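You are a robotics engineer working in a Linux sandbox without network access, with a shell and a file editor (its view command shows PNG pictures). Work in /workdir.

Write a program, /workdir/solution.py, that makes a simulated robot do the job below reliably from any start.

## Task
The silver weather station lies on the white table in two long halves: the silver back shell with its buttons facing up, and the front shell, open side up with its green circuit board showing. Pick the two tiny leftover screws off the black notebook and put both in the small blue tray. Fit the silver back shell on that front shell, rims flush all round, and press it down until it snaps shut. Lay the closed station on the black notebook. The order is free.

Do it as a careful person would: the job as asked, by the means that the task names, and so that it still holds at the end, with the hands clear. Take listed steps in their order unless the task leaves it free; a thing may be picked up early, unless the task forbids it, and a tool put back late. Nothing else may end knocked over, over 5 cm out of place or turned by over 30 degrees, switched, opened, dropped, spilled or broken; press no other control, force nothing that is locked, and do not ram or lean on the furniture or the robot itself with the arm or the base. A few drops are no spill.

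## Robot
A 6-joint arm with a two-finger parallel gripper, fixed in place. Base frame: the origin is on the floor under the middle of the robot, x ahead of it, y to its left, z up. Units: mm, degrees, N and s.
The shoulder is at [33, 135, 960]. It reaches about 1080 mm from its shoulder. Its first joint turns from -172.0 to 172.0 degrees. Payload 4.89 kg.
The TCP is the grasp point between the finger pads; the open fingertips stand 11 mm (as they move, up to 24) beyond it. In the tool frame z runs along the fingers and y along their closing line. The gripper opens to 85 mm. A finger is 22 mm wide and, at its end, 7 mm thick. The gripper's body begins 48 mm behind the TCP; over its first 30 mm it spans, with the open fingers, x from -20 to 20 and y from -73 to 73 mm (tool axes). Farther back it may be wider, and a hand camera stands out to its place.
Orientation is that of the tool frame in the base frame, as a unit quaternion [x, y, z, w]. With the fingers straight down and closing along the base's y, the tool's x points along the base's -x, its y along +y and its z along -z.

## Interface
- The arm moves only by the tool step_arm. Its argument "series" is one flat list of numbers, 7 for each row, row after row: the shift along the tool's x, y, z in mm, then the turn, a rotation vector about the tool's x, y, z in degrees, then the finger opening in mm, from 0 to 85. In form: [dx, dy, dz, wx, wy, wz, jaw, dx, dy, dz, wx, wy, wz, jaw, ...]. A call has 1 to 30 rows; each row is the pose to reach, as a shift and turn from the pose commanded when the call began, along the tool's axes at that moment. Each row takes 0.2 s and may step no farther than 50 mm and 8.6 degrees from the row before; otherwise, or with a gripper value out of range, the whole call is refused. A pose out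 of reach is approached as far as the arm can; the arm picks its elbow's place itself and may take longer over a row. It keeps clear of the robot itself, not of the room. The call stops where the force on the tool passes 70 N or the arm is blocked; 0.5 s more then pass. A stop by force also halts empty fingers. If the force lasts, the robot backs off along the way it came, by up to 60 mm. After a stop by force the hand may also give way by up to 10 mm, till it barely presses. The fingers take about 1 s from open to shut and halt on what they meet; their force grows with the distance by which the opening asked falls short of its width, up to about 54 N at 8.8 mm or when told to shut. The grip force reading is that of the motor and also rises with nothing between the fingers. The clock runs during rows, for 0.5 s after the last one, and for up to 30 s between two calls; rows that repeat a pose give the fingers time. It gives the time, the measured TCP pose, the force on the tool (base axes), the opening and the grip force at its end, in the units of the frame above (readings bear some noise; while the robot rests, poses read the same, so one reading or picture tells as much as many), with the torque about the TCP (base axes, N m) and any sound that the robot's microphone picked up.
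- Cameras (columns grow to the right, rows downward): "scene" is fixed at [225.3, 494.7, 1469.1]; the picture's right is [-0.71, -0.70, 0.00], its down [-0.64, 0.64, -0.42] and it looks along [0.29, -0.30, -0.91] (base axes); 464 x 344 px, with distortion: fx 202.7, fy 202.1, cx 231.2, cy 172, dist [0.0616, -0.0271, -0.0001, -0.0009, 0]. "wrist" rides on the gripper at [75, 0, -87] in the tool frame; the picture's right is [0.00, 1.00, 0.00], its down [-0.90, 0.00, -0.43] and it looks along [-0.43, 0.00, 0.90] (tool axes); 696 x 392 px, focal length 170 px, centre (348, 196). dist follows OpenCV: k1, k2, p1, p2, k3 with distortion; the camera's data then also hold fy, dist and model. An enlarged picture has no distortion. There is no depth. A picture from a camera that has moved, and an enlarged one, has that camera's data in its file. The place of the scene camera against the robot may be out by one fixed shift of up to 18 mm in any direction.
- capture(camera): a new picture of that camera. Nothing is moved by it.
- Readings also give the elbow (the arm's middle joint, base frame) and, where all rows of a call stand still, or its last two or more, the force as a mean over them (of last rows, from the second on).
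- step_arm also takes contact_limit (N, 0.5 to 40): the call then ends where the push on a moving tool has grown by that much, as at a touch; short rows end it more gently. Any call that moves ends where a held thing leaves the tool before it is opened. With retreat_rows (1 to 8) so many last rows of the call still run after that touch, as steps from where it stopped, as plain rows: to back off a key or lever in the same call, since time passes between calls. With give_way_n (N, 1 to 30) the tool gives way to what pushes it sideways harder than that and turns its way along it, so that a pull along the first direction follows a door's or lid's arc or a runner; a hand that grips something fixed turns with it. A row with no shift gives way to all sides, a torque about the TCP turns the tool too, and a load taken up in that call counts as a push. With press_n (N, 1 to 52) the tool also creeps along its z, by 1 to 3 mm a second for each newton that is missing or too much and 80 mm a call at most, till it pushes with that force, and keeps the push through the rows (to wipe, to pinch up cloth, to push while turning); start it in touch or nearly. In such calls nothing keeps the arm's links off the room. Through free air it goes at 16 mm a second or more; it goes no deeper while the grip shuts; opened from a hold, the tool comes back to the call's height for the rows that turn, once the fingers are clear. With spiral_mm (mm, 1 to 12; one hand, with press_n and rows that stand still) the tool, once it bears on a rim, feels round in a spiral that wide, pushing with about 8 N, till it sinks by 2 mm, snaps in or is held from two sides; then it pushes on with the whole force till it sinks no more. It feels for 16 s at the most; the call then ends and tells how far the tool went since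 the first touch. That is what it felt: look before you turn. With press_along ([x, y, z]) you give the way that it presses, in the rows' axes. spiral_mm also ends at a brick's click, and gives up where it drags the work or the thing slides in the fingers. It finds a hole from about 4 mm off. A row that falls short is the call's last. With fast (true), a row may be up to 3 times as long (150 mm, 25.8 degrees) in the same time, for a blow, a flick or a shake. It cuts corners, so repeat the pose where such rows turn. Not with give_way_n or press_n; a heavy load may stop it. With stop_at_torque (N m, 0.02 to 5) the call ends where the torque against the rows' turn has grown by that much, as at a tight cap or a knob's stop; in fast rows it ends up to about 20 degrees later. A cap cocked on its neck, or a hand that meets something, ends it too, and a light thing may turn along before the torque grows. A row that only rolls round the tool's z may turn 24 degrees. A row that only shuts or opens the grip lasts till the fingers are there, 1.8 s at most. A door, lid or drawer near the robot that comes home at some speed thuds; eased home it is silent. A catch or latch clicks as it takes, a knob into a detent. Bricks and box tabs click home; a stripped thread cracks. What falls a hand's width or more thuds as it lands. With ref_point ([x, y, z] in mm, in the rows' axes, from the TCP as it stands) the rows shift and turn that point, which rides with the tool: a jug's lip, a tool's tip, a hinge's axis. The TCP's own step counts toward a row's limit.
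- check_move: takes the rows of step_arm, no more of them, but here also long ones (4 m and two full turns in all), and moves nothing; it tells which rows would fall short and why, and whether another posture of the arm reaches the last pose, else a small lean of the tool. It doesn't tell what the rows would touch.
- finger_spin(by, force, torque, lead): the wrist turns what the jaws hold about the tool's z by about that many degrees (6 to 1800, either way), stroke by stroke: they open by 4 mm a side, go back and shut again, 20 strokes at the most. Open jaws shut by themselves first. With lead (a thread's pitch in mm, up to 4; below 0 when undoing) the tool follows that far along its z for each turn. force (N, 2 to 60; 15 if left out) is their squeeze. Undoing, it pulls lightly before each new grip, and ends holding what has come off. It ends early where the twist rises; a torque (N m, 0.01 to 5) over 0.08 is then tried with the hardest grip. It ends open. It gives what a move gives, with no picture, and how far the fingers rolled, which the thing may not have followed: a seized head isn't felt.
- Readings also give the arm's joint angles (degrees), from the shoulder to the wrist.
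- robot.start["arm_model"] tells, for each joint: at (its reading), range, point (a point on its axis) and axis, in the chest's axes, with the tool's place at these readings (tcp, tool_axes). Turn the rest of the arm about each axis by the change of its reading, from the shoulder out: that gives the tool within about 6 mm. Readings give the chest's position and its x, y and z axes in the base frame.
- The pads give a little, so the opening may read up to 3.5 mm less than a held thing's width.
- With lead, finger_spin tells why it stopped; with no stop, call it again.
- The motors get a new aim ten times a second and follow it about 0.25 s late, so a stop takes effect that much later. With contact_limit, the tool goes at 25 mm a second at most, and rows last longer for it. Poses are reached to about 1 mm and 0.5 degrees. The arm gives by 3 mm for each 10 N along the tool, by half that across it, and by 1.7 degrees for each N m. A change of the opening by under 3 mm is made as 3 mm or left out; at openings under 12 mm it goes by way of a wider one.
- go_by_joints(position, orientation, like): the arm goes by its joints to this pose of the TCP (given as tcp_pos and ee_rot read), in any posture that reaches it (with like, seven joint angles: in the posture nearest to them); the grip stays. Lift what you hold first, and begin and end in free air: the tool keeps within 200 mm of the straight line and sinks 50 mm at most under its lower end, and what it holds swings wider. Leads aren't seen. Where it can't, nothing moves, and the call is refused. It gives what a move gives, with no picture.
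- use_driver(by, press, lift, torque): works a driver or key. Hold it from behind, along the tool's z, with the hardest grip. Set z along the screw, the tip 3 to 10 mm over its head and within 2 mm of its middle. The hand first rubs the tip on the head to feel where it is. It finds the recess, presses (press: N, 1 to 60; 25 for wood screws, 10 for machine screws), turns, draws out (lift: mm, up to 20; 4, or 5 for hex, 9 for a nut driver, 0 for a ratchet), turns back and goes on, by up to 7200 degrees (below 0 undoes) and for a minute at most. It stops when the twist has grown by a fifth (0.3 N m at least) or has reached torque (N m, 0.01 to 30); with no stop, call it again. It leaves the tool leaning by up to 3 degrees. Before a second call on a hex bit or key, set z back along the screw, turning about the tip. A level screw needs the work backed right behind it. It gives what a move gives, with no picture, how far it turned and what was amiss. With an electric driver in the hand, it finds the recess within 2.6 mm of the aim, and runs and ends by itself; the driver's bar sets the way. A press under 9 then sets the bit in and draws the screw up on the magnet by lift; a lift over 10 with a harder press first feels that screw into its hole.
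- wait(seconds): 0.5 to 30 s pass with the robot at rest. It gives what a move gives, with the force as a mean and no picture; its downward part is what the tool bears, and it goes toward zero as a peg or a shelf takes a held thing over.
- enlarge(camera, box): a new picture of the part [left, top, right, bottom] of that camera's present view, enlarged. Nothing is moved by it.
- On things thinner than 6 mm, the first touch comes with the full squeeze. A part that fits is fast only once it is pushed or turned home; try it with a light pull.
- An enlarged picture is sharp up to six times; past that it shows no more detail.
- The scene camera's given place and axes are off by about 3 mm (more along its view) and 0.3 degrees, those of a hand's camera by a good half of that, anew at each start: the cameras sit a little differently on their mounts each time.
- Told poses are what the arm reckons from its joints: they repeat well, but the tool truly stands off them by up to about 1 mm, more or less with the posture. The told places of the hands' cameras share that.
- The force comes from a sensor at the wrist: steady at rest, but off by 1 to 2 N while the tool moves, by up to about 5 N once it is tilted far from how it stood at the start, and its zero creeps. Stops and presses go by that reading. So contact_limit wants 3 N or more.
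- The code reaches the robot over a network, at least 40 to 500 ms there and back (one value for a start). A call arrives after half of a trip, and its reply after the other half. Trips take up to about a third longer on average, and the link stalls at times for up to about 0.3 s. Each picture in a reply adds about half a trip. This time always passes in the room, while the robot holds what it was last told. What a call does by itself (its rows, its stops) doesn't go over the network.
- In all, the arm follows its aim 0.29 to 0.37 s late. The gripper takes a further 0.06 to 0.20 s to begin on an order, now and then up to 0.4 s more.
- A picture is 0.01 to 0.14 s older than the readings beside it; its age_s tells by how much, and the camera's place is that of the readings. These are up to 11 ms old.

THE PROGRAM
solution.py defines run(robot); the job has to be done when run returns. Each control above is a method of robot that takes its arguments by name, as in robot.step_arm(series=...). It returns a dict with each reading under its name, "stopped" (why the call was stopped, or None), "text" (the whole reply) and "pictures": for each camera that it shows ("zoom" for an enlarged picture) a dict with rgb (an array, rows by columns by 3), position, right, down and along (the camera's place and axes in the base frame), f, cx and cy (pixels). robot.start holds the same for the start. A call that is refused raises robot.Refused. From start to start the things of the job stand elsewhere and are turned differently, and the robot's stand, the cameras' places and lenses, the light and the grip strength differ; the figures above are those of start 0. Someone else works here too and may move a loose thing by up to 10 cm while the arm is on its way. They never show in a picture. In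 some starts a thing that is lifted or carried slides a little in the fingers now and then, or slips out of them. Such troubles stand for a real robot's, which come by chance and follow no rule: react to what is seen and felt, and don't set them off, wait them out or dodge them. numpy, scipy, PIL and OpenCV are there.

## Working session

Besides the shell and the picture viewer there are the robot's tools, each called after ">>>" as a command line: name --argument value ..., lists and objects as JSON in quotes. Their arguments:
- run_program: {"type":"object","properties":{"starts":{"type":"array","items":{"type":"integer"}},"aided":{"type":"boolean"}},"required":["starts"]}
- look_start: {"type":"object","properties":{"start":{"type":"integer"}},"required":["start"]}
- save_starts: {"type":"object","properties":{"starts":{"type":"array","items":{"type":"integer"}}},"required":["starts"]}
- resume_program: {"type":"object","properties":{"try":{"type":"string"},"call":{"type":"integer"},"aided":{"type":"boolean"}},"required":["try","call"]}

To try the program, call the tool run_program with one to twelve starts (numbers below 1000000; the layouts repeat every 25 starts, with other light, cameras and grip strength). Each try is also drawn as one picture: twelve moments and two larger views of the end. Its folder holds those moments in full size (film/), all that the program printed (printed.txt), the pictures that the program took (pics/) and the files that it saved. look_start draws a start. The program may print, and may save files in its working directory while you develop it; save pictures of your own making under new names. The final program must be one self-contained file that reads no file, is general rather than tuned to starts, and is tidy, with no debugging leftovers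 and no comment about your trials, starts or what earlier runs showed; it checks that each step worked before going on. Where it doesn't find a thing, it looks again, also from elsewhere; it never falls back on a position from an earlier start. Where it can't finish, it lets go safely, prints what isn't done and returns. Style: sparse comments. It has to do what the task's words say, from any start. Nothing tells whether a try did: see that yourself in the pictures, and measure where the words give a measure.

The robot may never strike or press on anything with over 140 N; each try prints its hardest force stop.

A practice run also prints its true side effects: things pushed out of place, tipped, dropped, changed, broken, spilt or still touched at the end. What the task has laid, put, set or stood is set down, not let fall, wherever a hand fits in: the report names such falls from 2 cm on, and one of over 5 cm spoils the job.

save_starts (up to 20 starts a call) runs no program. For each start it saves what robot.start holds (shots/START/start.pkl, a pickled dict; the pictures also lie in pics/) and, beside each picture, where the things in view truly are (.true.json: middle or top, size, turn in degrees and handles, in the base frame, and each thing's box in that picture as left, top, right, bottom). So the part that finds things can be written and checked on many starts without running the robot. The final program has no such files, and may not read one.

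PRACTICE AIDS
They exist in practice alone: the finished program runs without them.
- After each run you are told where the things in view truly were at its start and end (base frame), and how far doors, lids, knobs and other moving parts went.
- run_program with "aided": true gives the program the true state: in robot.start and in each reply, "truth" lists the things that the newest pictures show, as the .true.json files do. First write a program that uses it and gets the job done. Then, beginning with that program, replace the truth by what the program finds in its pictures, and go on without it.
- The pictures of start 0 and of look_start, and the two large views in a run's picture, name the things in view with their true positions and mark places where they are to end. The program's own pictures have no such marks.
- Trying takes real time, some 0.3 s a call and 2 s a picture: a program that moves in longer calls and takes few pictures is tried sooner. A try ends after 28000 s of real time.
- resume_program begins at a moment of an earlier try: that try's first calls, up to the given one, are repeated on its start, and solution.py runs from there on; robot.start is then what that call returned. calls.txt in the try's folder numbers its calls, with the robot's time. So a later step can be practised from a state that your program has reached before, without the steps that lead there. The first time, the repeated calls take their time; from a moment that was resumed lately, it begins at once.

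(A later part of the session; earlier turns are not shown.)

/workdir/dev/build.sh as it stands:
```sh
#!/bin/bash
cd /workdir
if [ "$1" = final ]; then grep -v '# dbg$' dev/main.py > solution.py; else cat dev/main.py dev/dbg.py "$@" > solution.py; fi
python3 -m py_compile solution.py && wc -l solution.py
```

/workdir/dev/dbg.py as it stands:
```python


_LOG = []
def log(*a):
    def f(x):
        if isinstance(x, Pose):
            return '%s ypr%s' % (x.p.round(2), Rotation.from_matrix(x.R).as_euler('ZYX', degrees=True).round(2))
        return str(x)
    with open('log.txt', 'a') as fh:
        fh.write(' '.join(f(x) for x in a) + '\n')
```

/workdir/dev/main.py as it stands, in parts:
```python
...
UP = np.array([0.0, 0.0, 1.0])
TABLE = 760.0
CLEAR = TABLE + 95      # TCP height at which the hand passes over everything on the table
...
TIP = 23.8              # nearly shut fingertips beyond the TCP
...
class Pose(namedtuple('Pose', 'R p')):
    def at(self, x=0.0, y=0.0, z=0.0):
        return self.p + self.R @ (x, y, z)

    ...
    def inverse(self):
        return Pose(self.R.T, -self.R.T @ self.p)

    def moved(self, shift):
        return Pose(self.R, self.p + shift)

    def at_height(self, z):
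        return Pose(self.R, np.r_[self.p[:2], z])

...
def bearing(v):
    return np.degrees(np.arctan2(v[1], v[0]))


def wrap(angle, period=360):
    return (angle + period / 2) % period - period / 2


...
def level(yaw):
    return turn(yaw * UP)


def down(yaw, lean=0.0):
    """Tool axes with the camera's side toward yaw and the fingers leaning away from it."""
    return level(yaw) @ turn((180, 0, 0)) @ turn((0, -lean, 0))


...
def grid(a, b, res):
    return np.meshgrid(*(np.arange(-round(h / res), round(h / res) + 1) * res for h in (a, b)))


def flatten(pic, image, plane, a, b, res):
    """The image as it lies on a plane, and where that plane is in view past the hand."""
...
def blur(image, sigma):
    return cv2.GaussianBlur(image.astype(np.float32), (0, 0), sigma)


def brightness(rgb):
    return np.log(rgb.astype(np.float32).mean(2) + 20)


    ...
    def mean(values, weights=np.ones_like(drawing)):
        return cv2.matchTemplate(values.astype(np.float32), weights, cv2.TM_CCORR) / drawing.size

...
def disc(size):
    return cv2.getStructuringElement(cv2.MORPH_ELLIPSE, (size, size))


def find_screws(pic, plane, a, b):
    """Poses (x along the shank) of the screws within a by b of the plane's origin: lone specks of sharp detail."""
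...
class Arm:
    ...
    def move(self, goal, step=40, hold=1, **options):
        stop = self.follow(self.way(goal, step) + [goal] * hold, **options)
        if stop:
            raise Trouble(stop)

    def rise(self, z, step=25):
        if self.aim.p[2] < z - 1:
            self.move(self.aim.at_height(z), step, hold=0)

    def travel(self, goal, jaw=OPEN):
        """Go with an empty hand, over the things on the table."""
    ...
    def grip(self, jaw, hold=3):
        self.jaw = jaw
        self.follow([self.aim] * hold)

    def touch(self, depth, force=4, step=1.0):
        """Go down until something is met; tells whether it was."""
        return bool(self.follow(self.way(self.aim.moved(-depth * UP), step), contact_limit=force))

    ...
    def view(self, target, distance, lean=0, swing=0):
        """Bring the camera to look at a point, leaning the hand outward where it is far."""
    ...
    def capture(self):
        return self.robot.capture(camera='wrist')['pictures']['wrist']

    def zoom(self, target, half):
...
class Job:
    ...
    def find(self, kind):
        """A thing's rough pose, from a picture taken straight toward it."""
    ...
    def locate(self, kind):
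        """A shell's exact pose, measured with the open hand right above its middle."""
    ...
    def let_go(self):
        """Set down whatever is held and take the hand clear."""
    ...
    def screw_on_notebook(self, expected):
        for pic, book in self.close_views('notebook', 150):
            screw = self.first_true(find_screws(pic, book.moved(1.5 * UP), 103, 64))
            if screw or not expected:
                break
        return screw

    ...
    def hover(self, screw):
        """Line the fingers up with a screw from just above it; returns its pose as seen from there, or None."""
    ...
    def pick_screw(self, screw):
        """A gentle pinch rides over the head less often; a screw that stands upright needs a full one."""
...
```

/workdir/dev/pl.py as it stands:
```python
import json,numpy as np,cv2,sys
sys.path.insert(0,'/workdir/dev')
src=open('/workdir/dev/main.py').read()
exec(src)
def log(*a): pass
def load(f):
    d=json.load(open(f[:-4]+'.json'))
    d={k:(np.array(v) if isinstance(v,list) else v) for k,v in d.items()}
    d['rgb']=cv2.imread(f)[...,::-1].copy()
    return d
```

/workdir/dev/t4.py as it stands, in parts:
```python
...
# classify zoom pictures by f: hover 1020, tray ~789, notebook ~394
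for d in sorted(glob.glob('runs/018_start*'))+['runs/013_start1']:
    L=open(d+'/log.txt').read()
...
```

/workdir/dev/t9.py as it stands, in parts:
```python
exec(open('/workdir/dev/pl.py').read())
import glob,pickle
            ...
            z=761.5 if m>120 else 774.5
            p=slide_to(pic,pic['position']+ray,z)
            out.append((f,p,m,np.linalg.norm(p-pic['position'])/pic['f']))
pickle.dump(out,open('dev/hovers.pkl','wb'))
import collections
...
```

```bash
cd /workdir && cat > dev/y1.py <<'E'

import pickle
def run(robot):
    job = Job(robot); arm = job.arm
    job.locate('front') if False else None
    data = []
    def shoot(label, place):
        for swing, halves in ((0, (58, 87, 150)), (50, (58,))):
            try: arm.view(place.p, 200, swing=swing)
            except Trouble: continue
            for half in halves: data.append((label + ' far%d' % half, arm.zoom(place.p, half), place.p, place.yaw))
        for dy in (50, 0):
            free = bearing(place.p) + 180
            R = down(free + wrap(place.yaw + dy - free, 180))
            arm.travel(Pose(R, place.p - R @ (9, 0, TIP + 20)), jaw=30)
            data.append((label + ' hover', arm.zoom(place.p, 58), place.p, place.yaw))
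        pickle.dump(data, open('data.pkl', 'wb'))
    def put(place):
        free = bearing(place.p) + 180
        R = down(free + wrap(place.yaw - free, 180))
        arm.rise(TABLE + 36 + TIP, step=8)
        arm.move(Pose(R, place.p).at_height(TABLE + 36 + TIP), step=15)
        arm.move(Pose(R, place.p + (TIP + 6) * UP), step=8)
        arm.touch(12, force=3)
        arm.move(arm.aim.moved(0.8 * UP), hold=0)
        arm.grip(14)
        arm.rise(CLEAR)
        return Pose(level(place.yaw), place.p)
    tray = job.find('tray')
    arm.view(tray.p, 200)
    pic = arm.capture()
    flat, seen = flatten(pic, brightness(pic['rgb']), tray.at_height(TABLE + 1), 160, 160, 1)
    x, y = grid(160, 160, 1)
    thin = (cv2.morphologyEx(flat, cv2.MORPH_BLACKHAT, disc(9)) > 0.4) & seen & (np.hypot(x, y) > 85) & (cv2.medianBlur(flat, 5) < 9) & (blur(flat, 10) > np.median(flat) - 0.2)
    P = tray.p + x[thin][:, None] * tray.R[:, 0] + y[thin][:, None] * tray.R[:, 1]
    P = P[(P[:, 0] + P[:, 1]) / 1.414 > 780]
    cord = None
    if len(P) > 20:
        c = P[np.argmin(np.linalg.norm(P[:, :2] - (33, 135), axis=1))]
        Q = P[np.linalg.norm(P - c, axis=1) < 14]
        c = Q.mean(0); d = np.linalg.svd(Q - c)[2][0]
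        cord = Pose(level(bearing(d)), np.r_[c[:2], TABLE + 1.5]); log('cord', cord)
    screw = job.screw_on_notebook(True)
    book = job.seen['notebook']
    if book.R[0, 0] > 0: book = book @ Pose(level(180), np.zeros(3))
    on = lambda x, y, a, z=1.5: book @ Pose(level(a), np.array([x, y, z]))
    for chain in ([('free', on(20, -115, 20, -11.5)), ('edge', on(-20, -91, 90, -11.5)), ('cord', cord and cord @ Pose(level(15), np.array([0, 3.5, 0])))],
                  [('margin', on(0, -72, 10)), ('letters', on(47, 5, 35))]):
        for label, place in chain:
            if place is None: continue
            try:
                job.pick_screw(screw)
                screw = put(place)
                shoot(label, screw)
                screw = job.hover(screw) or Pose(level(arm.aim.yaw), screw.p)
            except Trouble as why:
                log(label, why); job.let_go(); break
        screw = job.screw_on_notebook(True)
        if not screw: break
E
dev/build.sh dev/y1.py
```

```text
873 solution.py
```

>>> run_program --starts '[17,15,3,8,12]'

```text
start 17: the program ran to its end; ended at 211 s after 157 calls; force stops 0; side effects: none; picture: runs/024_start17/film.png
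truly, at the start (base frame, mm): screw tray middle [811.0, 433.0, 768.0], turned -147.0 degrees; silver weather station middle [566.0, 495.0, 767.0], turned -45.0 degrees; notebook middle [750.0, 283.0, 766.0], turned 45.0 degrees; silver station back shell middle [354.0, 707.0, 770.0], turned -45.0 degrees; silver station battery cover middle [303.0, 758.0, 779.0], turned -45.0 degrees
truly, at the end (base frame, mm): case screw middle [843.0, 350.0, 762.0], turned -161.0 degrees; screw tray middle [811.0, 435.0, 768.0], turned -147.0 degrees; case screw middle [712.0, 312.0, 774.0], turned -101.0 degrees; silver weather station middle [566.0, 495.0, 767.0], turned -45.0 degrees; notebook middle [749.0, 283.0, 766.0], turned 45.0 degrees; silver station talk button middle [649.0, 411.0, 768.0], slid to -0.0 (shut 0.0, open 1.0); stand cord middle [865.0, 501.0, 765.0]; battery charger middle [1015.0, 449.0, 773.0], turned -41.0 degrees; stand adapter plug middle [1190.0, 196.0, 890.0], turned -135.0 degrees; battery charger cord middle [1189.0, 325.0, 779.0]; sponge middle [1131.0, 502.0, 776.0]; rechargeable battery middle [1044.0, 634.0, 771.0], turned 45.0 degrees; rechargeable tray middle [1029.0, 647.0, 767.0], turned -42.0 degrees; grey station battery cover middle [873.0, 719.0, 762.0], turned -109.0 degrees
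truly, parts that move: tester button slides from 0 (shut) to 1 (open) mm: -0 at the start, -0 to -0 on the way, -0 at the end; silver station channel button slides from 0 (shut) to 1 (open) mm: -0 at the start, -0 to -0 on the way, -0 at the end; silver station unit button slides from 0 (shut) to 1 (open) mm: -0 at the start, -0 to -0 on the way, -0 at the end; silver station hour button slides from 0 (shut) to 1 (open) mm: -0 at the start, -0 to -0 on the way, -0 at the end; silver station alarm button slides from 0 (shut) to 1 (open) mm: -0 at the start, -0 to -0 on the way, -0 at the end; silver station talk button slides from 0 (shut) to 1 (open) mm: -0 at the start, -0 to -0 on the way, -0 at the end; grey station talk button slides from 0 (shut) to 1 (open) mm: -0 at the start, -0 to -0 on the way, -0 at the end; charger start button slides from 0 (shut) to 1 (open) mm: -0 at the start, -0 to -0 on the way, -0 at the end

start 15: the program ran to its end; ended at 487 s after 267 calls; force stops 1, the hardest at 70 N; side effects: none; picture: runs/024_start15/film.png
truly, at the start (base frame, mm): screw tray middle [730.0, 553.0, 768.0], turned -86.0 degrees; silver weather station middle [530.0, 531.0, 767.0], turned -45.0 degrees; notebook middle [714.0, 318.0, 766.0], turned 45.0 degrees
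truly, at the end (base frame, mm): screw tray middle [730.0, 553.0, 768.0], turned -86.0 degrees; case screw middle [767.0, 361.0, 774.0], turned -33.0 degrees; silver weather station middle [530.0, 531.0, 767.0], turned -45.0 degrees; notebook middle [715.0, 319.0, 766.0], turned 45.0 degrees; silver station talk button middle [614.0, 447.0, 768.0], slid to -0.0 (shut 0.0, open 1.0); stand cord middle [830.0, 537.0, 765.0]; battery charger middle [979.0, 485.0, 773.0], turned -41.0 degrees; sponge middle [1096.0, 538.0, 776.0]; battery charger cord middle [1154.0, 361.0, 779.0]; rechargeable battery middle [1008.0, 669.0, 771.0], turned 45.0 degrees; rechargeable tray middle [993.0, 683.0, 767.0], turned -42.0 degrees; rechargeable battery middle [978.0, 696.0, 771.0], turned 50.0 degrees; grey station battery cover middle [838.0, 755.0, 762.0], turned -109.0 degrees
truly, parts that move: charger start button slides from 0 (shut) to 1 (open) mm: -0 at the start, -0 to -0 on the way, -0 at the end; grey station talk button slides from 0 (shut) to 1 (open) mm: -0 at the start, -0 to -0 on the way, -0 at the end; clamp lamp button slides from 0 (shut) to 2 (open) mm: -0 at the start, -0 to -0 on the way, -0 at the end; silver station talk button slides from 0 (shut) to 1 (open) mm: -0 at the start, -0 to -0 on the way, -0 at the end; charger second slot spring slides from 0 (shut) to 2 (open) mm: -0 at the start, -0 to -0 on the way, -0 at the end

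start 3: the program ran to its end; ended at 260 s after 193 calls; force stops 0; side effects: none; picture: runs/024_start3/film.png
truly, at the start (base frame, mm): screw tray middle [569.0, 701.0, 768.0], turned -22.0 degrees; silver weather station middle [530.0, 530.0, 767.0], turned -45.0 degrees; notebook middle [714.0, 318.0, 766.0], turned 45.0 degrees
truly, at the end (base frame, mm): case screw middle [791.0, 370.0, 762.0], turned -42.0 degrees; screw tray middle [569.0, 701.0, 768.0], turned -22.0 degrees; case screw middle [675.0, 349.0, 774.0], turned 68.0 degrees; silver weather station middle [530.0, 530.0, 767.0], turned -45.0 degrees; notebook middle [715.0, 318.0, 766.0], turned 45.0 degrees; silver station talk button middle [614.0, 447.0, 768.0], slid to -0.0 (shut 0.0, open 1.0); stand cord middle [829.0, 536.0, 765.0]; battery charger middle [979.0, 484.0, 773.0], turned -41.0 degrees; stand adapter plug middle [1155.0, 231.0, 890.0], turned -135.0 degrees; sponge middle [1096.0, 537.0, 776.0]; battery charger cord middle [1154.0, 360.0, 779.0]; rechargeable battery middle [1008.0, 669.0, 771.0], turned 45.0 degrees; rechargeable tray middle [993.0, 682.0, 767.0], turned -42.0 degrees; rechargeable battery middle [979.0, 696.0, 771.0], turned 50.0 degrees; grey station battery cover middle [838.0, 755.0, 762.0], turned -109.0 degrees
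truly, parts that move: silver station alarm button slides from 0 (shut) to 1 (open) mm: -0 at the start, -0 to -0 on the way, -0 at the end; silver station hour button slides from 0 (shut) to 1 (open) mm: -0 at the start, -0 to -0 on the way, -0 at the end; silver station unit button slides from 0 (shut) to 1 (open) mm: -0 at the start, -0 to -0 on the way, -0 at the end; silver station channel button slides from 0 (shut) to 1 (open) mm: -0 at the start, -0 to -0 on the way, -0 at the end; sensor channel switch slides from 0 (shut) to 16 (open) mm: 0 at the start, 0 to 0 on the way, 0 at the end; charger second slot spring slides from 0 (shut) to 2 (open) mm: -0 at the start, -0 to -0 on the way, -0 at the end; charger first slot spring slides from 0 (shut) to 2 (open) mm: -0 at the start, -0 to -0 on the way, -0 at the end; silver station talk button slides from 0 (shut) to 1 (open) mm: -0 at the start, -0 to -0 on the way, -0 at the end

start 8: the program ran to its end; ended at 264 s after 173 calls; force stops 0; side effects: none; picture: runs/024_start8/film.png
truly, at the start (base frame, mm): screw tray middle [813.0, 581.0, 768.0], turned 27.0 degrees; silver weather station middle [495.0, 495.0, 767.0], turned -45.0 degrees; notebook middle [679.0, 283.0, 766.0], turned 45.0 degrees; silver station back shell middle [283.0, 707.0, 770.0], turned -45.0 degrees; silver station battery cover middle [232.0, 758.0, 779.0], turned -45.0 degrees; cross-head screwdriver middle [378.0, 866.0, 769.0], turned -25.0 degrees
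truly, at the end (base frame, mm): case screw middle [709.0, 368.0, 764.0], turned 58.0 degrees; screw tray middle [813.0, 581.0, 768.0], turned 27.0 degrees; case screw middle [644.0, 311.0, 774.0], turned -114.0 degrees; silver weather station middle [495.0, 495.0, 767.0], turned -45.0 degrees; notebook middle [678.0, 282.0, 766.0], turned 45.0 degrees; silver station talk button middle [579.0, 411.0, 768.0], slid to -0.0 (shut 0.0, open 1.0); stand cord middle [794.0, 501.0, 765.0]; battery charger middle [944.0, 449.0, 773.0], turned -41.0 degrees; stand adapter plug middle [1119.0, 196.0, 890.0], turned -135.0 degrees; battery charger cord middle [1118.0, 325.0, 779.0]; sponge middle [1061.0, 502.0, 776.0]; rechargeable battery middle [973.0, 634.0, 771.0], turned 45.0 degrees; rechargeable tray middle [958.0, 647.0, 767.0], turned -42.0 degrees
truly, parts that move: silver station channel button slides from 0 (shut) to 1 (open) mm: -0 at the start, -0 to -0 on the way, -0 at the end; charger start button slides from 0 (shut) to 1 (open) mm: -0 at the start, -0 to -0 on the way, -0 at the end; grey station talk button slides from 0 (shut) to 1 (open) mm: -0 at the start, -0 to -0 on the way, -0 at the end; charger first slot spring slides from 0 (shut) to 2 (open) mm: -0 at the start, -0 to -0 on the way, -0 at the end; charger second slot spring slides from 0 (shut) to 2 (open) mm: -0 at the start, -0 to -0 on the way, -0 at the end; clamp lamp button slides from 0 (shut) to 2 (open) mm: -0 at the start, -0 to -0 on the way, -0 at the end; silver station talk button slides from 0 (shut) to 1 (open) mm: -0 at the start, -0 to -0 on the way, -0 at the end

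start 12: the program ran to its end; ended at 257 s after 157 calls; force stops 0; side effects: none; picture: runs/024_start12/film.png
truly, at the start (base frame, mm): screw tray middle [822.0, 599.0, 768.0], turned -122.0 degrees; silver weather station middle [495.0, 566.0, 767.0], turned -45.0 degrees; notebook middle [679.0, 354.0, 766.0], turned 45.0 degrees; silver station back shell middle [283.0, 778.0, 770.0], turned -45.0 degrees; silver station battery cover middle [232.0, 829.0, 779.0], turned -45.0 degrees
truly, at the end (base frame, mm): screw tray middle [822.0, 599.0, 768.0], turned -122.0 degrees; case screw middle [730.0, 426.0, 762.0], turned -43.0 degrees; silver weather station middle [495.0, 566.0, 767.0], turned -45.0 degrees; notebook middle [679.0, 354.0, 766.0], turned 45.0 degrees; silver station talk button middle [579.0, 482.0, 768.0], slid to -0.0 (shut 0.0, open 1.0); stand cord middle [794.0, 572.0, 765.0]; battery charger middle [944.0, 520.0, 773.0], turned -41.0 degrees; stand adapter plug middle [1119.0, 267.0, 890.0], turned -135.0 degrees; sponge middle [1060.0, 573.0, 776.0]; battery charger cord middle [1118.0, 396.0, 779.0]; rechargeable battery middle [973.0, 705.0, 771.0], turned 45.0 degrees; rechargeable tray middle [958.0, 718.0, 767.0], turned -42.0 degrees; grey station battery cover middle [802.0, 790.0, 762.0], turned -109.0 degrees
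truly, parts that move: silver station talk button slides from 0 (shut) to 1 (open) mm: -0 at the start, -0 to -0 on the way, -0 at the end; charger start button slides from 0 (shut) to 1 (open) mm: -0 at the start, -0 to -0 on the way, -0 at the end; grey station talk button slides from 0 (shut) to 1 (open) mm: -0 at the start, -0 to -0 on the way, -0 at the end; charger second slot spring slides from 0 (shut) to 2 (open) mm: -0 at the start, -0 to -0 on the way, -0 at the end; charger first slot spring slides from 0 (shut) to 2 (open) mm: -0 at the start, -0 to -0 on the way, -0 at the end; clamp lamp button slides from 0 (shut) to 2 (open) mm: -0 at the start, -0 to -0 on the way, -0 at the end
```

```bash
cd /workdir && for d in runs/024*; do echo $d; grep -E '^(cord|free|edge|margin|letters|MISS)|left the tool' $d/log.txt | cut -c1-110 | uniq -c | head -14; done; cat > dev/t10.py <<'E'
exec(open('/workdir/dev/pl.py').read())
import glob,pickle,sys
want=sys.argv[1]
tiles=[]
for f in sorted(glob.glob('runs/024*/data.pkl')):
    last=None
    for label,pic,p,yaw in pickle.load(open(f,'rb')):
        if want not in label or label==last: continue
        last=label
        flat,seen=flatten(pic,brightness(pic['rgb']),Pose(level(45),p),11,11,0.125)
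        g=blur(flat,0.8); d=int(sys.argv[2])
        t=cv2.morphologyEx(g,cv2.MORPH_CLOSE,disc(d))-cv2.morphologyEx(g,cv2.MORPH_OPEN,disc(d))
        im=np.vstack([np.clip((flat-3.8)*140,0,255),np.clip(t*500,0,255)]).astype(np.uint8)
        cv2.putText(im,f[14:-9]+label[:6],(3,195),0,0.5,255,1); tiles.append(im)
while len(tiles)%10: tiles.append(tiles[0]*0)
cv2.imwrite(sys.argv[3],np.vstack([np.hstack(tiles[i:i+10]) for i in range(0,len(tiles),10)]))
E
python3 dev/t10.py hover 7 pics/a.png;python3 dev/t10.py far58 9 pics/b.png
```

```text
runs/024_start12
      1 cord [790.57 519.15 761.5 ] ypr[117.48   0.     0.  ]
      1      > 239.8 [730.6, 404.0, 820.1] [0.1, 1.1, 0.2] 2.0 0.2 {} stopped in row 13: the held thing left the tool;
      1 margin stopped in row 13: the held thing left the tool; the commanded pose is now the measured one
runs/024_start15
      1 cord [820.6  486.16 761.5 ] ypr[113.45   0.     0.  ]
      1 MISS
      1      > 131.8 [783.7, 415.7, 790.9] [-0.5, 0.5, 0.1] 2.0 0.1 {} stopped in row 4: the held thing left the tool;
      1 MISS
      1      > 141.9 [785.4, 415.2, 784.8] [-0.1, 0.4, 2.6] 0.0 43.1 {} stopped in row 2: the held thing left the tool
      2 MISS
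      1      > 232.1 [796.3, 366.5, 790.9] [-0.3, 0.3, -0.5] 2.0 0.0 {} stopped in row 4: the held thing left the tool
      1 MISS
      1      > 370.4 [764.3, 368.6, 802.9] [0.1, 0.6, -0.4] 2.0 0.0 {} stopped in row 4: the held thing left the tool;
      2 MISS
      1      > 418.5 [763.7, 368.7, 803.0] [-0.4, 0.9, 0.0] 0.0 42.8 {} stopped in row 4: the held thing left the tool
      2 MISS
      1      > 462.5 [766.4, 362.8, 799.6] [-0.3, 0.6, 1.4] 0.0 42.8 {} stopped in row 2: the held thing left the tool
      1 MISS
runs/024_start17
      1 cord [824.14 524.86 761.5 ] ypr[105.16   0.     0.  ]
      1      > 100.3 [826.5, 335.7, 819.8] [-0.4, 0.2, -0.2] 1.5 0.1 {} stopped in row 9: the held thing left the tool
      1 edge stopped in row 9: the held thing left the tool; the commanded pose is now the measured one
      1      > 120.2 [701.7, 282.4, 803.8] [0.5, 0.4, 0.0] 1.5 0.0 {} stopped in row 4: the held thing left the tool; 
      1 MISS
runs/024_start3
      1      > 35.8 [756.2, 313.2, 803.5] [-0.3, -0.5, -0.1] 2.0 0.1 {} stopped in row 4: the held thing left the tool
      1 MISS
      1      > 149.8 [665.7, 320.4, 803.9] [0.1, -0.2, 0.3] 2.0 0.0 {} stopped in row 4: the held thing left the tool;
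      1 MISS
      1      > 159.2 [664.2, 322.7, 799.6] [-0.5, 0.3, 2.1] 2.0 0.5 {} stopped in row 4: the held thing left the tool;
      1 MISS
runs/024_start8
      1 cord [762.19 500.64 761.5 ] ypr[111.99   0.     0.  ]
      1      > 143.4 [758.3, 428.5, 819.6] [-1.2, -0.2, -1.4] 1.5 0.1 {} stopped in row 7: the held thing left the too
      1 cord stopped in row 7: the held thing left the tool; the commanded pose is now the measured one
```

View /workdir/pics/a.png

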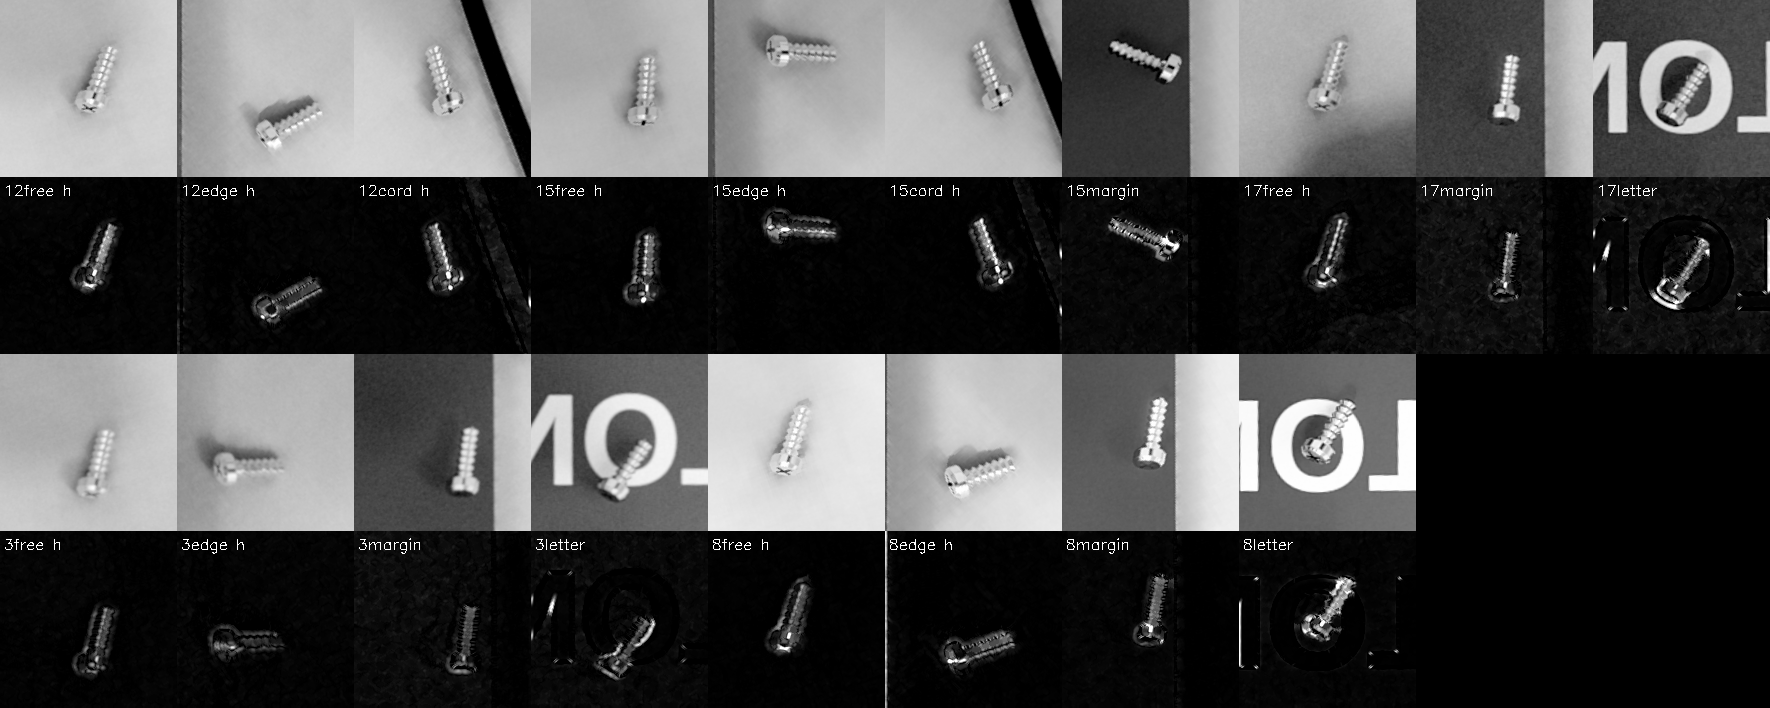

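View /workdir/pics/b.png

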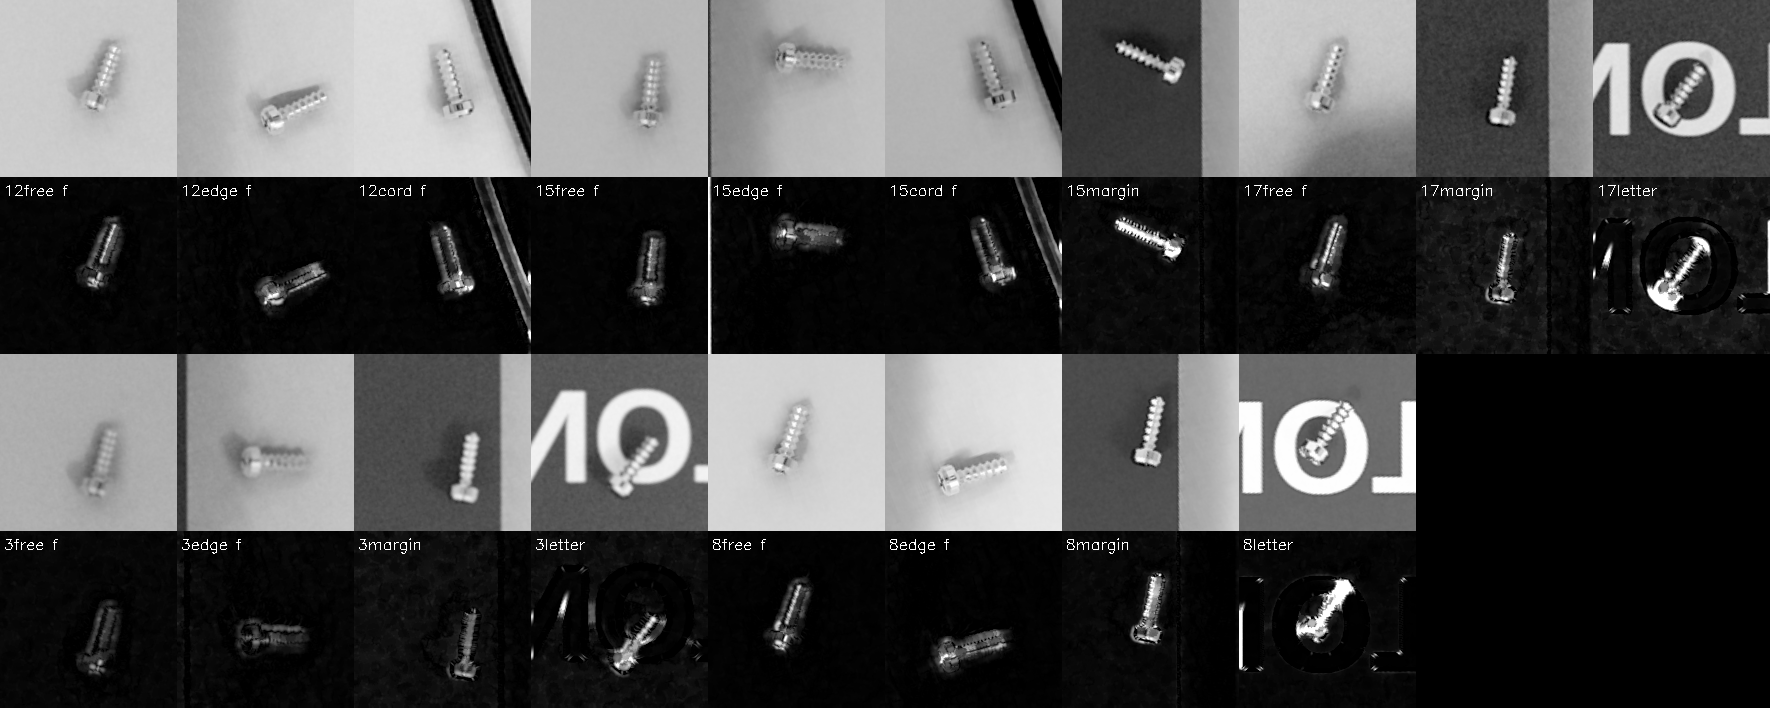

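```bash
cd /workdir && for s in 12 17 8; do grep -B6 -E '^(cord|edge|margin) stopped' runs/024_start$s/log.txt | cut -c1-150; echo; done; grep -h -B3 'left the tool' runs/018_start3/log.txt | cut -c1-150 | head -20; grep -A3 "contact_limit': 3" runs/024_start12/log.txt | grep -v limit | cut -c1-100 | grep -v ' 0\.[012] {}'
```

```text
     > 228.5 [632.8, 354.9, 801.0] [0.6, 1.6, 1.3] 18.3 0.1 {'contact_limit': 8}   
     > 230.7 [632.9, 355.2, 797.3] [0.4, 1.4, 1.2] 18.3 0.0 {'contact_limit': 3} stopped in row 7: the force on the tool changed by as much as was ask
     > 233.4 [632.5, 355.4, 797.5] [0.6, 1.5, 0.7] 3.2 51.4 {}   
     > 235.2 [632.5, 355.3, 804.2] [0.3, 1.3, -0.2] 3.2 51.0 {}   
     > 236.5 [632.0, 354.6, 819.7] [0.3, 1.4, -0.2] 3.2 51.4 {}   
     > 239.8 [730.6, 404.0, 820.1] [0.1, 1.1, 0.2] 2.0 0.2 {} stopped in row 13: the held thing left the tool; the commanded pose is now the measured 
margin stopped in row 13: the held thing left the tool; the commanded pose is now the measured one

     > 91.1 [818.3, 376.6, 788.2] [0.1, -0.1, 0.3] 17.5 0.1 {'contact_limit': 8}   
     > 93.2 [818.7, 376.5, 784.5] [0.5, 0.0, 0.5] 17.5 0.1 {'contact_limit': 3} stopped in row 7: the force on the tool changed by as much as was aske
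     > 95.1 [818.7, 376.5, 784.6] [0.1, 0.2, 0.2] 3.0 18.1 {}   
     > 96.6 [818.7, 376.4, 790.9] [-0.2, -0.3, -0.3] 3.0 17.3 {}   
     > 98.1 [818.5, 376.2, 819.8] [0.1, 0.3, -0.4] 3.0 17.7 {}   
     > 100.3 [826.5, 335.7, 819.8] [-0.4, 0.2, -0.2] 1.5 0.1 {} stopped in row 9: the held thing left the tool; the commanded pose is now the measured
edge stopped in row 9: the held thing left the tool; the commanded pose is now the measured one

     > 133.4 [757.4, 334.3, 788.6] [-0.4, -0.3, 0.6] 17.6 0.0 {'contact_limit': 8}   
     > 135.5 [757.3, 334.4, 784.6] [-0.5, -0.9, 0.3] 17.6 0.1 {'contact_limit': 3} stopped in row 7: the force on the tool changed by as much as was a
     > 137.8 [757.3, 334.3, 784.6] [-0.6, -1.3, 0.3] 3.3 19.4 {}   
     > 139.5 [757.1, 334.1, 791.5] [-0.3, 0.2, -0.5] 3.3 19.1 {}   
     > 141.2 [757.3, 334.1, 819.5] [-0.3, 0.6, -0.7] 3.3 18.7 {}   
     > 143.4 [758.3, 428.5, 819.6] [-1.2, -0.2, -1.4] 1.5 0.1 {} stopped in row 7: the held thing left the tool; the commanded pose is now the measure
cord stopped in row 7: the held thing left the tool; the commanded pose is now the measured one

     > 131.2 [757.4, 312.1, 803.9] [0.3, -0.2, 0.2] 3.2 38.2 {}   
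     > 132.6 [757.7, 312.0, 819.8] [0.3, -0.4, 0.0] 3.2 37.8 {}   
     > 135.0 [696.6, 483.0, 819.1] [-0.1, -0.4, 0.4] 3.2 38.2 {}   
     > 136.5 [652.4, 564.5, 819.2] [0.2, -0.3, 0.6] 2.0 0.1 {} stopped in row 4: the held thing left the tool; the commanded pose is now the measured 
     > 49.5 [723.5, 346.9, 797.2] [-0.2, 0.6, 0.2] 3.2 52.0 {}   
     > 51.2 [723.2, 346.6, 804.2] [-0.3, 0.0, -0.4] 3.2 51.9 {}   
     > 52.6 [723.3, 346.7, 819.1] [-0.1, 0.3, -0.7] 3.2 51.8 {}   
--
     > 62.1 [747.7, 448.7, 784.9] [0.1, 0.4, -0.1] 3.2 51.4 {}   
--
     > 97.6 [749.3, 447.2, 784.4] [0.3, 0.5, 0.6] 3.2 51.6 {}   
     > 99.3 [749.6, 447.6, 791.3] [0.1, 0.5, -0.3] 3.2 51.5 {}   
     > 101.1 [749.4, 447.1, 819.6] [0.4, 1.0, -0.3] 3.2 51.6 {}   
--
     > 110.1 [759.2, 403.3, 785.4] [0.2, 0.5, -0.1] 3.2 51.9 {}   
--
     > 150.6 [760.0, 406.7, 784.2] [0.2, 0.6, 0.3] 3.2 20.6 {}   
     > 152.3 [759.8, 406.8, 791.4] [0.4, 1.2, -0.3] 3.2 20.5 {}   
     > 154.1 [759.8, 406.6, 820.0] [0.5, 1.0, -0.3] 3.2 20.6 {}   
--
     > 162.9 [787.3, 516.9, 786.5] [0.6, 1.1, 1.0] 3.2 20.4 {}   
--
     > 233.4 [632.5, 355.4, 797.5] [0.6, 1.5, 0.7] 3.2 51.4 {}   
     > 235.2 [632.5, 355.3, 804.2] [0.3, 1.3, -0.2] 3.2 51.0 {}   
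     > 236.5 [632.0, 354.6, 819.7] [0.3, 1.4, -0.2] 3.2 51.4 {}   
```

```bash
cd /workdir && cat > dev/det.py <<'E'
def find_screws2(pic, plane, a, b, dbg=None):
    res, margin = 0.16, 8
    flat, seen = flatten(pic, brightness(pic['rgb']), plane, a + margin, b + margin, res)
    x, y = grid(a + margin, b + margin, res)
    flat = blur(flat, 0.6)
    high, low = (cv2.morphologyEx(flat, kind, disc(7)) for kind in (cv2.MORPH_CLOSE, cv2.MORPH_OPEN))
    detail = high - low
    grain = cv2.medianBlur(np.uint8(np.minimum(detail * 1000, 255)), 81) / 1000
    dark = cv2.dilate(np.uint8(high < blur(flat, 20) - P['dark']), disc(P['dd']))
    rough = np.uint8((blur(detail, P['s']) > P['k'] * grain + P['c']) & (dark == 0))
    rough = cv2.morphologyEx(cv2.morphologyEx(rough, cv2.MORPH_CLOSE, disc(P['cl'])), cv2.MORPH_OPEN, disc(P['op']))
    if dbg is not None: dbg += [flat, detail, rough]
    labels, _ = ndimage.label(rough)
    screws = []
    for label, part in enumerate(ndimage.find_objects(labels), 1):
        speck = labels[part] == label
        points = np.c_[x[part][speck], y[part][speck]]
        axes = np.linalg.svd(points - points.mean(0), full_matrices=False)[2]
        spread = points @ axes.T
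        length, width = np.ptp(spread, axis=0)
        middle = (spread.min(0) + spread.max(0)) / 2 @ axes
        if abs(middle[0]) < a and abs(middle[1]) < b and seen[part].all() and len(points) * res ** 2 > 6:
            screws.append((Pose(plane.R @ level(bearing(axes[0])), plane.at(*middle)), length, width, len(points) * res ** 2, detail[part][speck].mean() / (grain[part].mean() + 0.01)))
    return screws
P = dict(dark=0.6, dd=7, s=1.5, k=1.6, c=0.02, cl=5, op=11)
E
cat > dev/t11.py <<'E'
exec(open('/workdir/dev/pl.py').read()); exec(open('/workdir/dev/det.py').read())
import glob,pickle,sys
exec(sys.argv[1])
tiles=[]
for f in sorted(glob.glob('runs/024*/data.pkl')):
    for label,pic,p,yaw in pickle.load(open(f,'rb')):
        if 'far58' not in label and 'hover' not in label: continue
        D=[]; r=find_screws2(pic,Pose(level(45),p),6,6,D)
        im=cv2.cvtColor(np.clip((D[0]-3.8)*140,0,255).astype(np.uint8),cv2.COLOR_GRAY2BGR)
        cs,_=cv2.findContours(D[2],cv2.RETR_LIST,cv2.CHAIN_APPROX_NONE); cv2.drawContours(im,cs,-1,(0,0,255),1)
        im=im[10:-10,10:-10].copy()
        cv2.putText(im,f[14:-9]+label.replace('far58','f').replace('hover','h'),(3,12),0,0.45,(0,255,0),1)
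        for k,s in enumerate(r): cv2.putText(im,'%.1f %.1f %.0f %.0f'%s[1:],(3,150-14*k),0,0.45,(0,255,255),1)
        tiles.append(im)
while len(tiles)%12: tiles.append(tiles[0]*0)
cv2.imwrite('pics/a.png',np.vstack([np.hstack(tiles[i:i+12]) for i in range(0,len(tiles),12)]))
E
python3 dev/t11.py "P.update()"
```

```text
(no output)
```

View /workdir/pics/a.png

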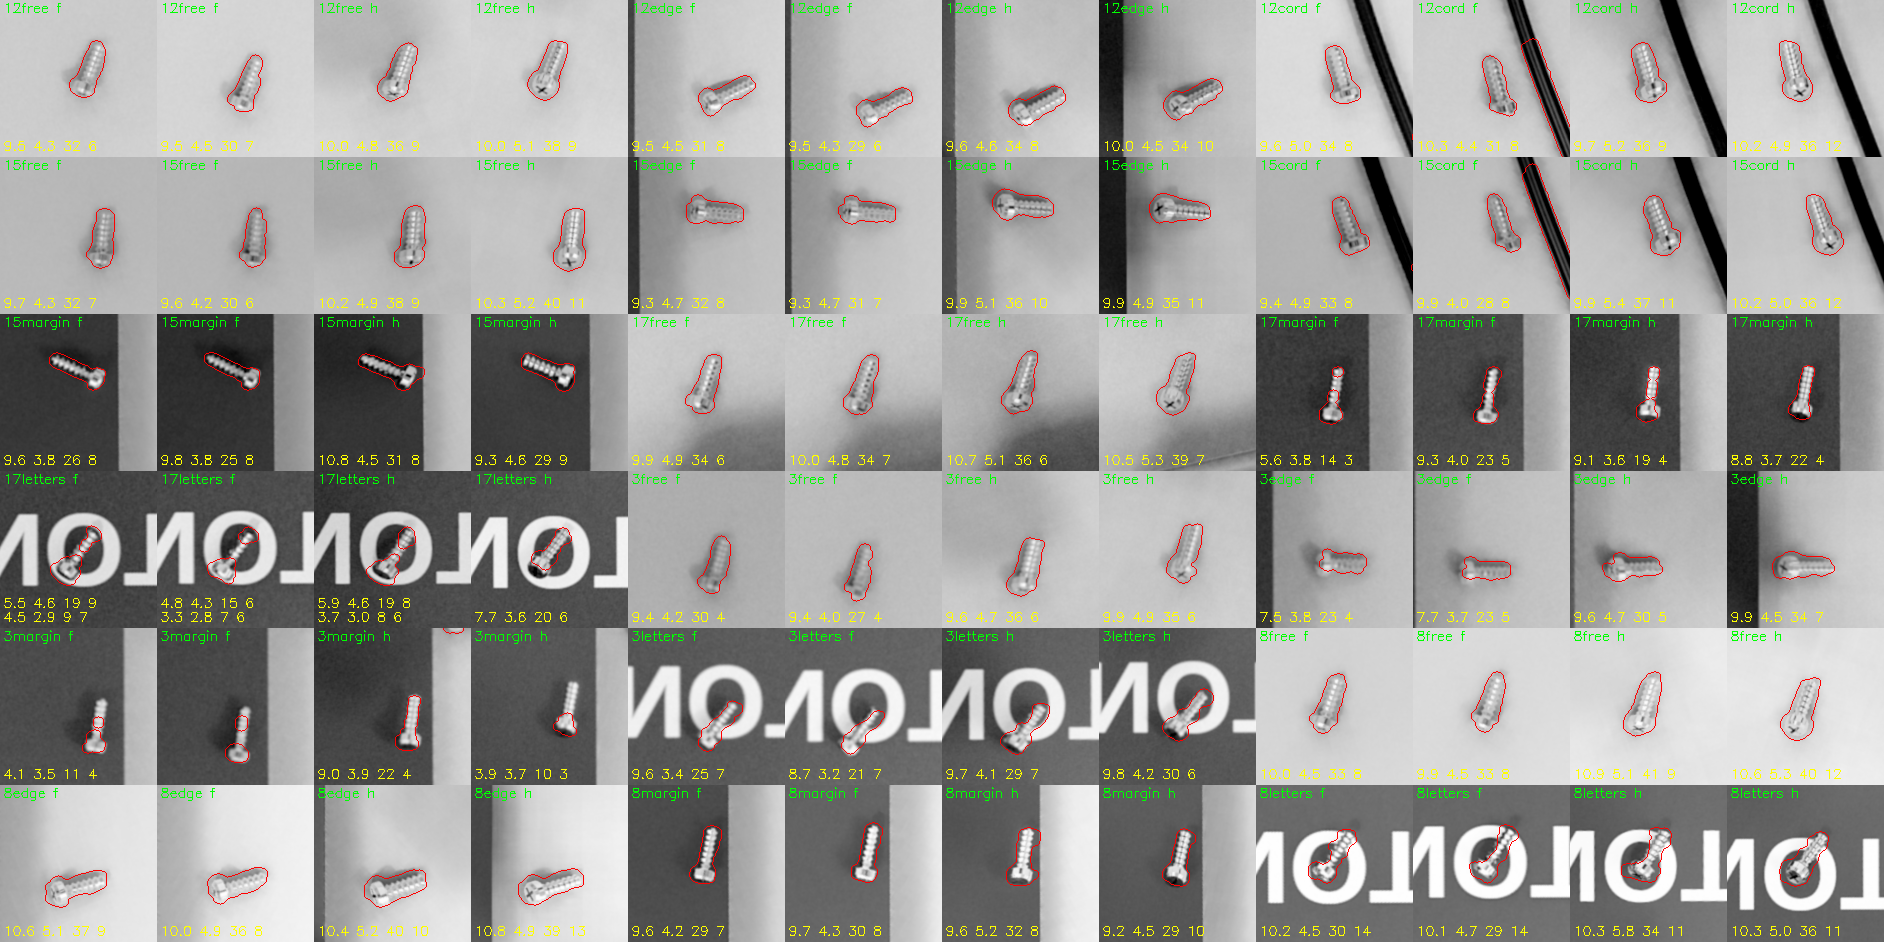

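```bash
cd /workdir && python3 - <<'E'
s=open('dev/det.py').read()
s=s.replace("dark = cv2.dilate(np.uint8(high < blur(flat, 20) - P['dark']), disc(P['dd']))","dark = cv2.dilate(np.uint8((blur(flat, 3) < np.median(flat) - P['dark']) & (plane.p[2] < TABLE + 5)), disc(P['dd']))")
s=s.replace("disc(7)) for","disc(P['d'])) for").replace("P = dict(","P = dict(d=7, ")
open('dev/det.py','w').write(s)
E
python3 dev/t11.py "P.update(d=9,dd=11,k=1.5,c=0.03,s=2,op=11)"
```

```text
(no output)
```

View /workdir/pics/a.png

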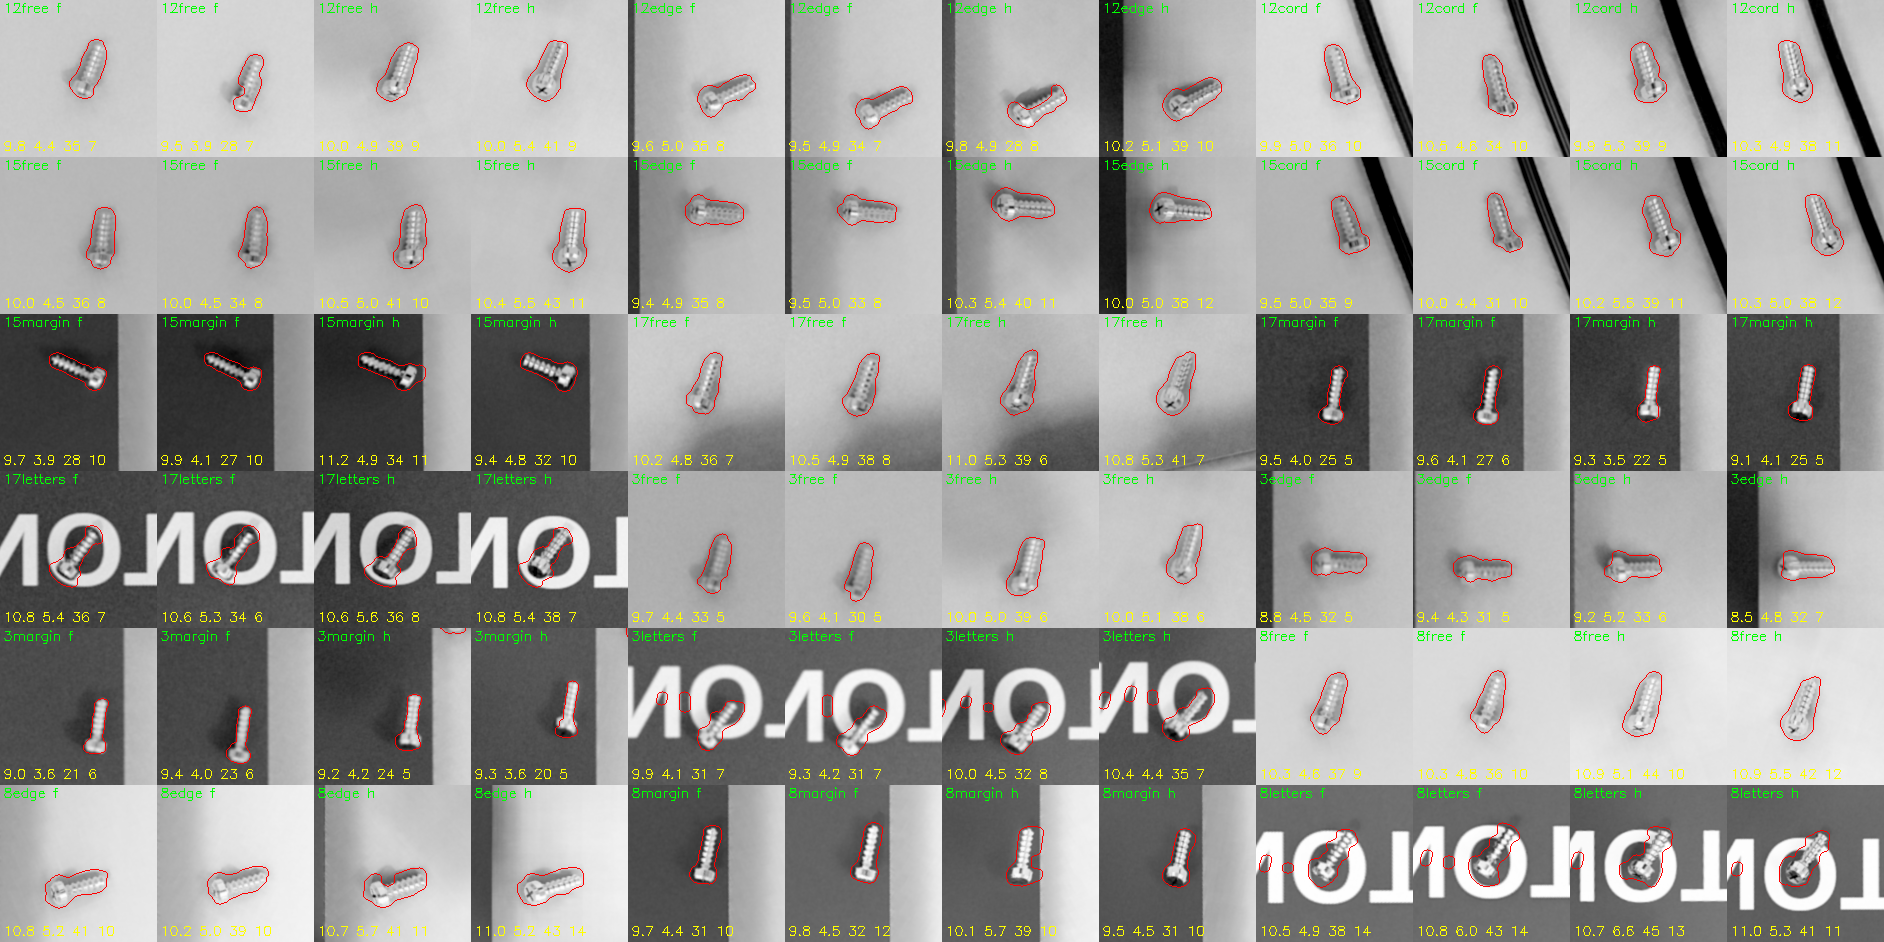

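```bash
cd /workdir && sed -i "s/^P = dict.*/P = dict(d=9, dark=0.85, dd=11, s=2, k=1.5, c=0.03, cl=5, op=11)/" dev/det.py && cat > dev/t12.py <<'E'
exec(open('/workdir/dev/pl.py').read()); exec(open('/workdir/dev/det.py').read())
import glob,pickle,sys,time
tiles=[]; dl=[]; S=[]
for f,p,m,r in pickle.load(open('dev/hovers.pkl','rb')):
    if r>0.17 or f<'runs/013': continue
    pic=load(f); plane=Pose(level(bearing(pic['position']-p)),p)
    old=find_screws(pic,plane,18,18); D=[]
    new=[s for s in find_screws2(pic,plane,18,18,D) if s[3]>12]
    S+=[s[1:] for s in new]
    ok=len(old)==len(new)==1
    if ok:
        d=old[0].inverse().at(*new[0][0].p); dl.append((d[0],d[1],wrap(new[0][0].yaw-old[0].yaw,180)))
        ok=abs(d[1])<0.6 and abs(dl[-1][2])<12
    if not ok and (old or new):
        im=cv2.cvtColor(np.clip((D[0]-3.8)*140,0,255).astype(np.uint8),cv2.COLOR_GRAY2BGR)
        cs,_=cv2.findContours(D[2],cv2.RETR_LIST,cv2.CHAIN_APPROX_NONE); cv2.drawContours(im,cs,-1,(0,0,255),1)
        im=cv2.resize(im,(206,206),interpolation=cv2.INTER_AREA)
        cv2.putText(im,f[5:-9].replace('start','').replace('/pics','')+' old%d'%len(old),(3,12),0,0.45,(0,255,0),1)
        for k,s in enumerate(new): cv2.putText(im,'%.1f %.1f %.0f %.0f'%s[1:],(3,200-14*k),0,0.45,(0,255,255),1)
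        tiles.append(im)
dl=np.array(dl); print(len(dl),np.percentile(abs(dl),[50,90,99],axis=0).round(2),len(tiles)); print(np.percentile(S,[0,2,50,98,100],axis=0).round(1))
tiles=tiles[:63]
while len(tiles)%9: tiles.append(tiles[0]*0)
cv2.imwrite('pics/a.png',np.vstack([np.hstack(tiles[i:i+9]) for i in range(0,len(tiles),9)]))
E
time python3 dev/t12.py
```

```text
400 [[0.09 0.05 0.57]
 [0.42 0.16 1.58]
 [0.63 0.29 2.89]] 23
[[  5.2   2.6  15.2   5.4]
 [  7.5   4.   23.9   6.5]
 [  9.8   4.4  31.4  12. ]
 [ 11.4   5.1  39.4  18.6]
 [ 47.1  10.4 169.6  24.7]]
real	0m15.822s
user	0m14.630s
sys	0m1.256s
```

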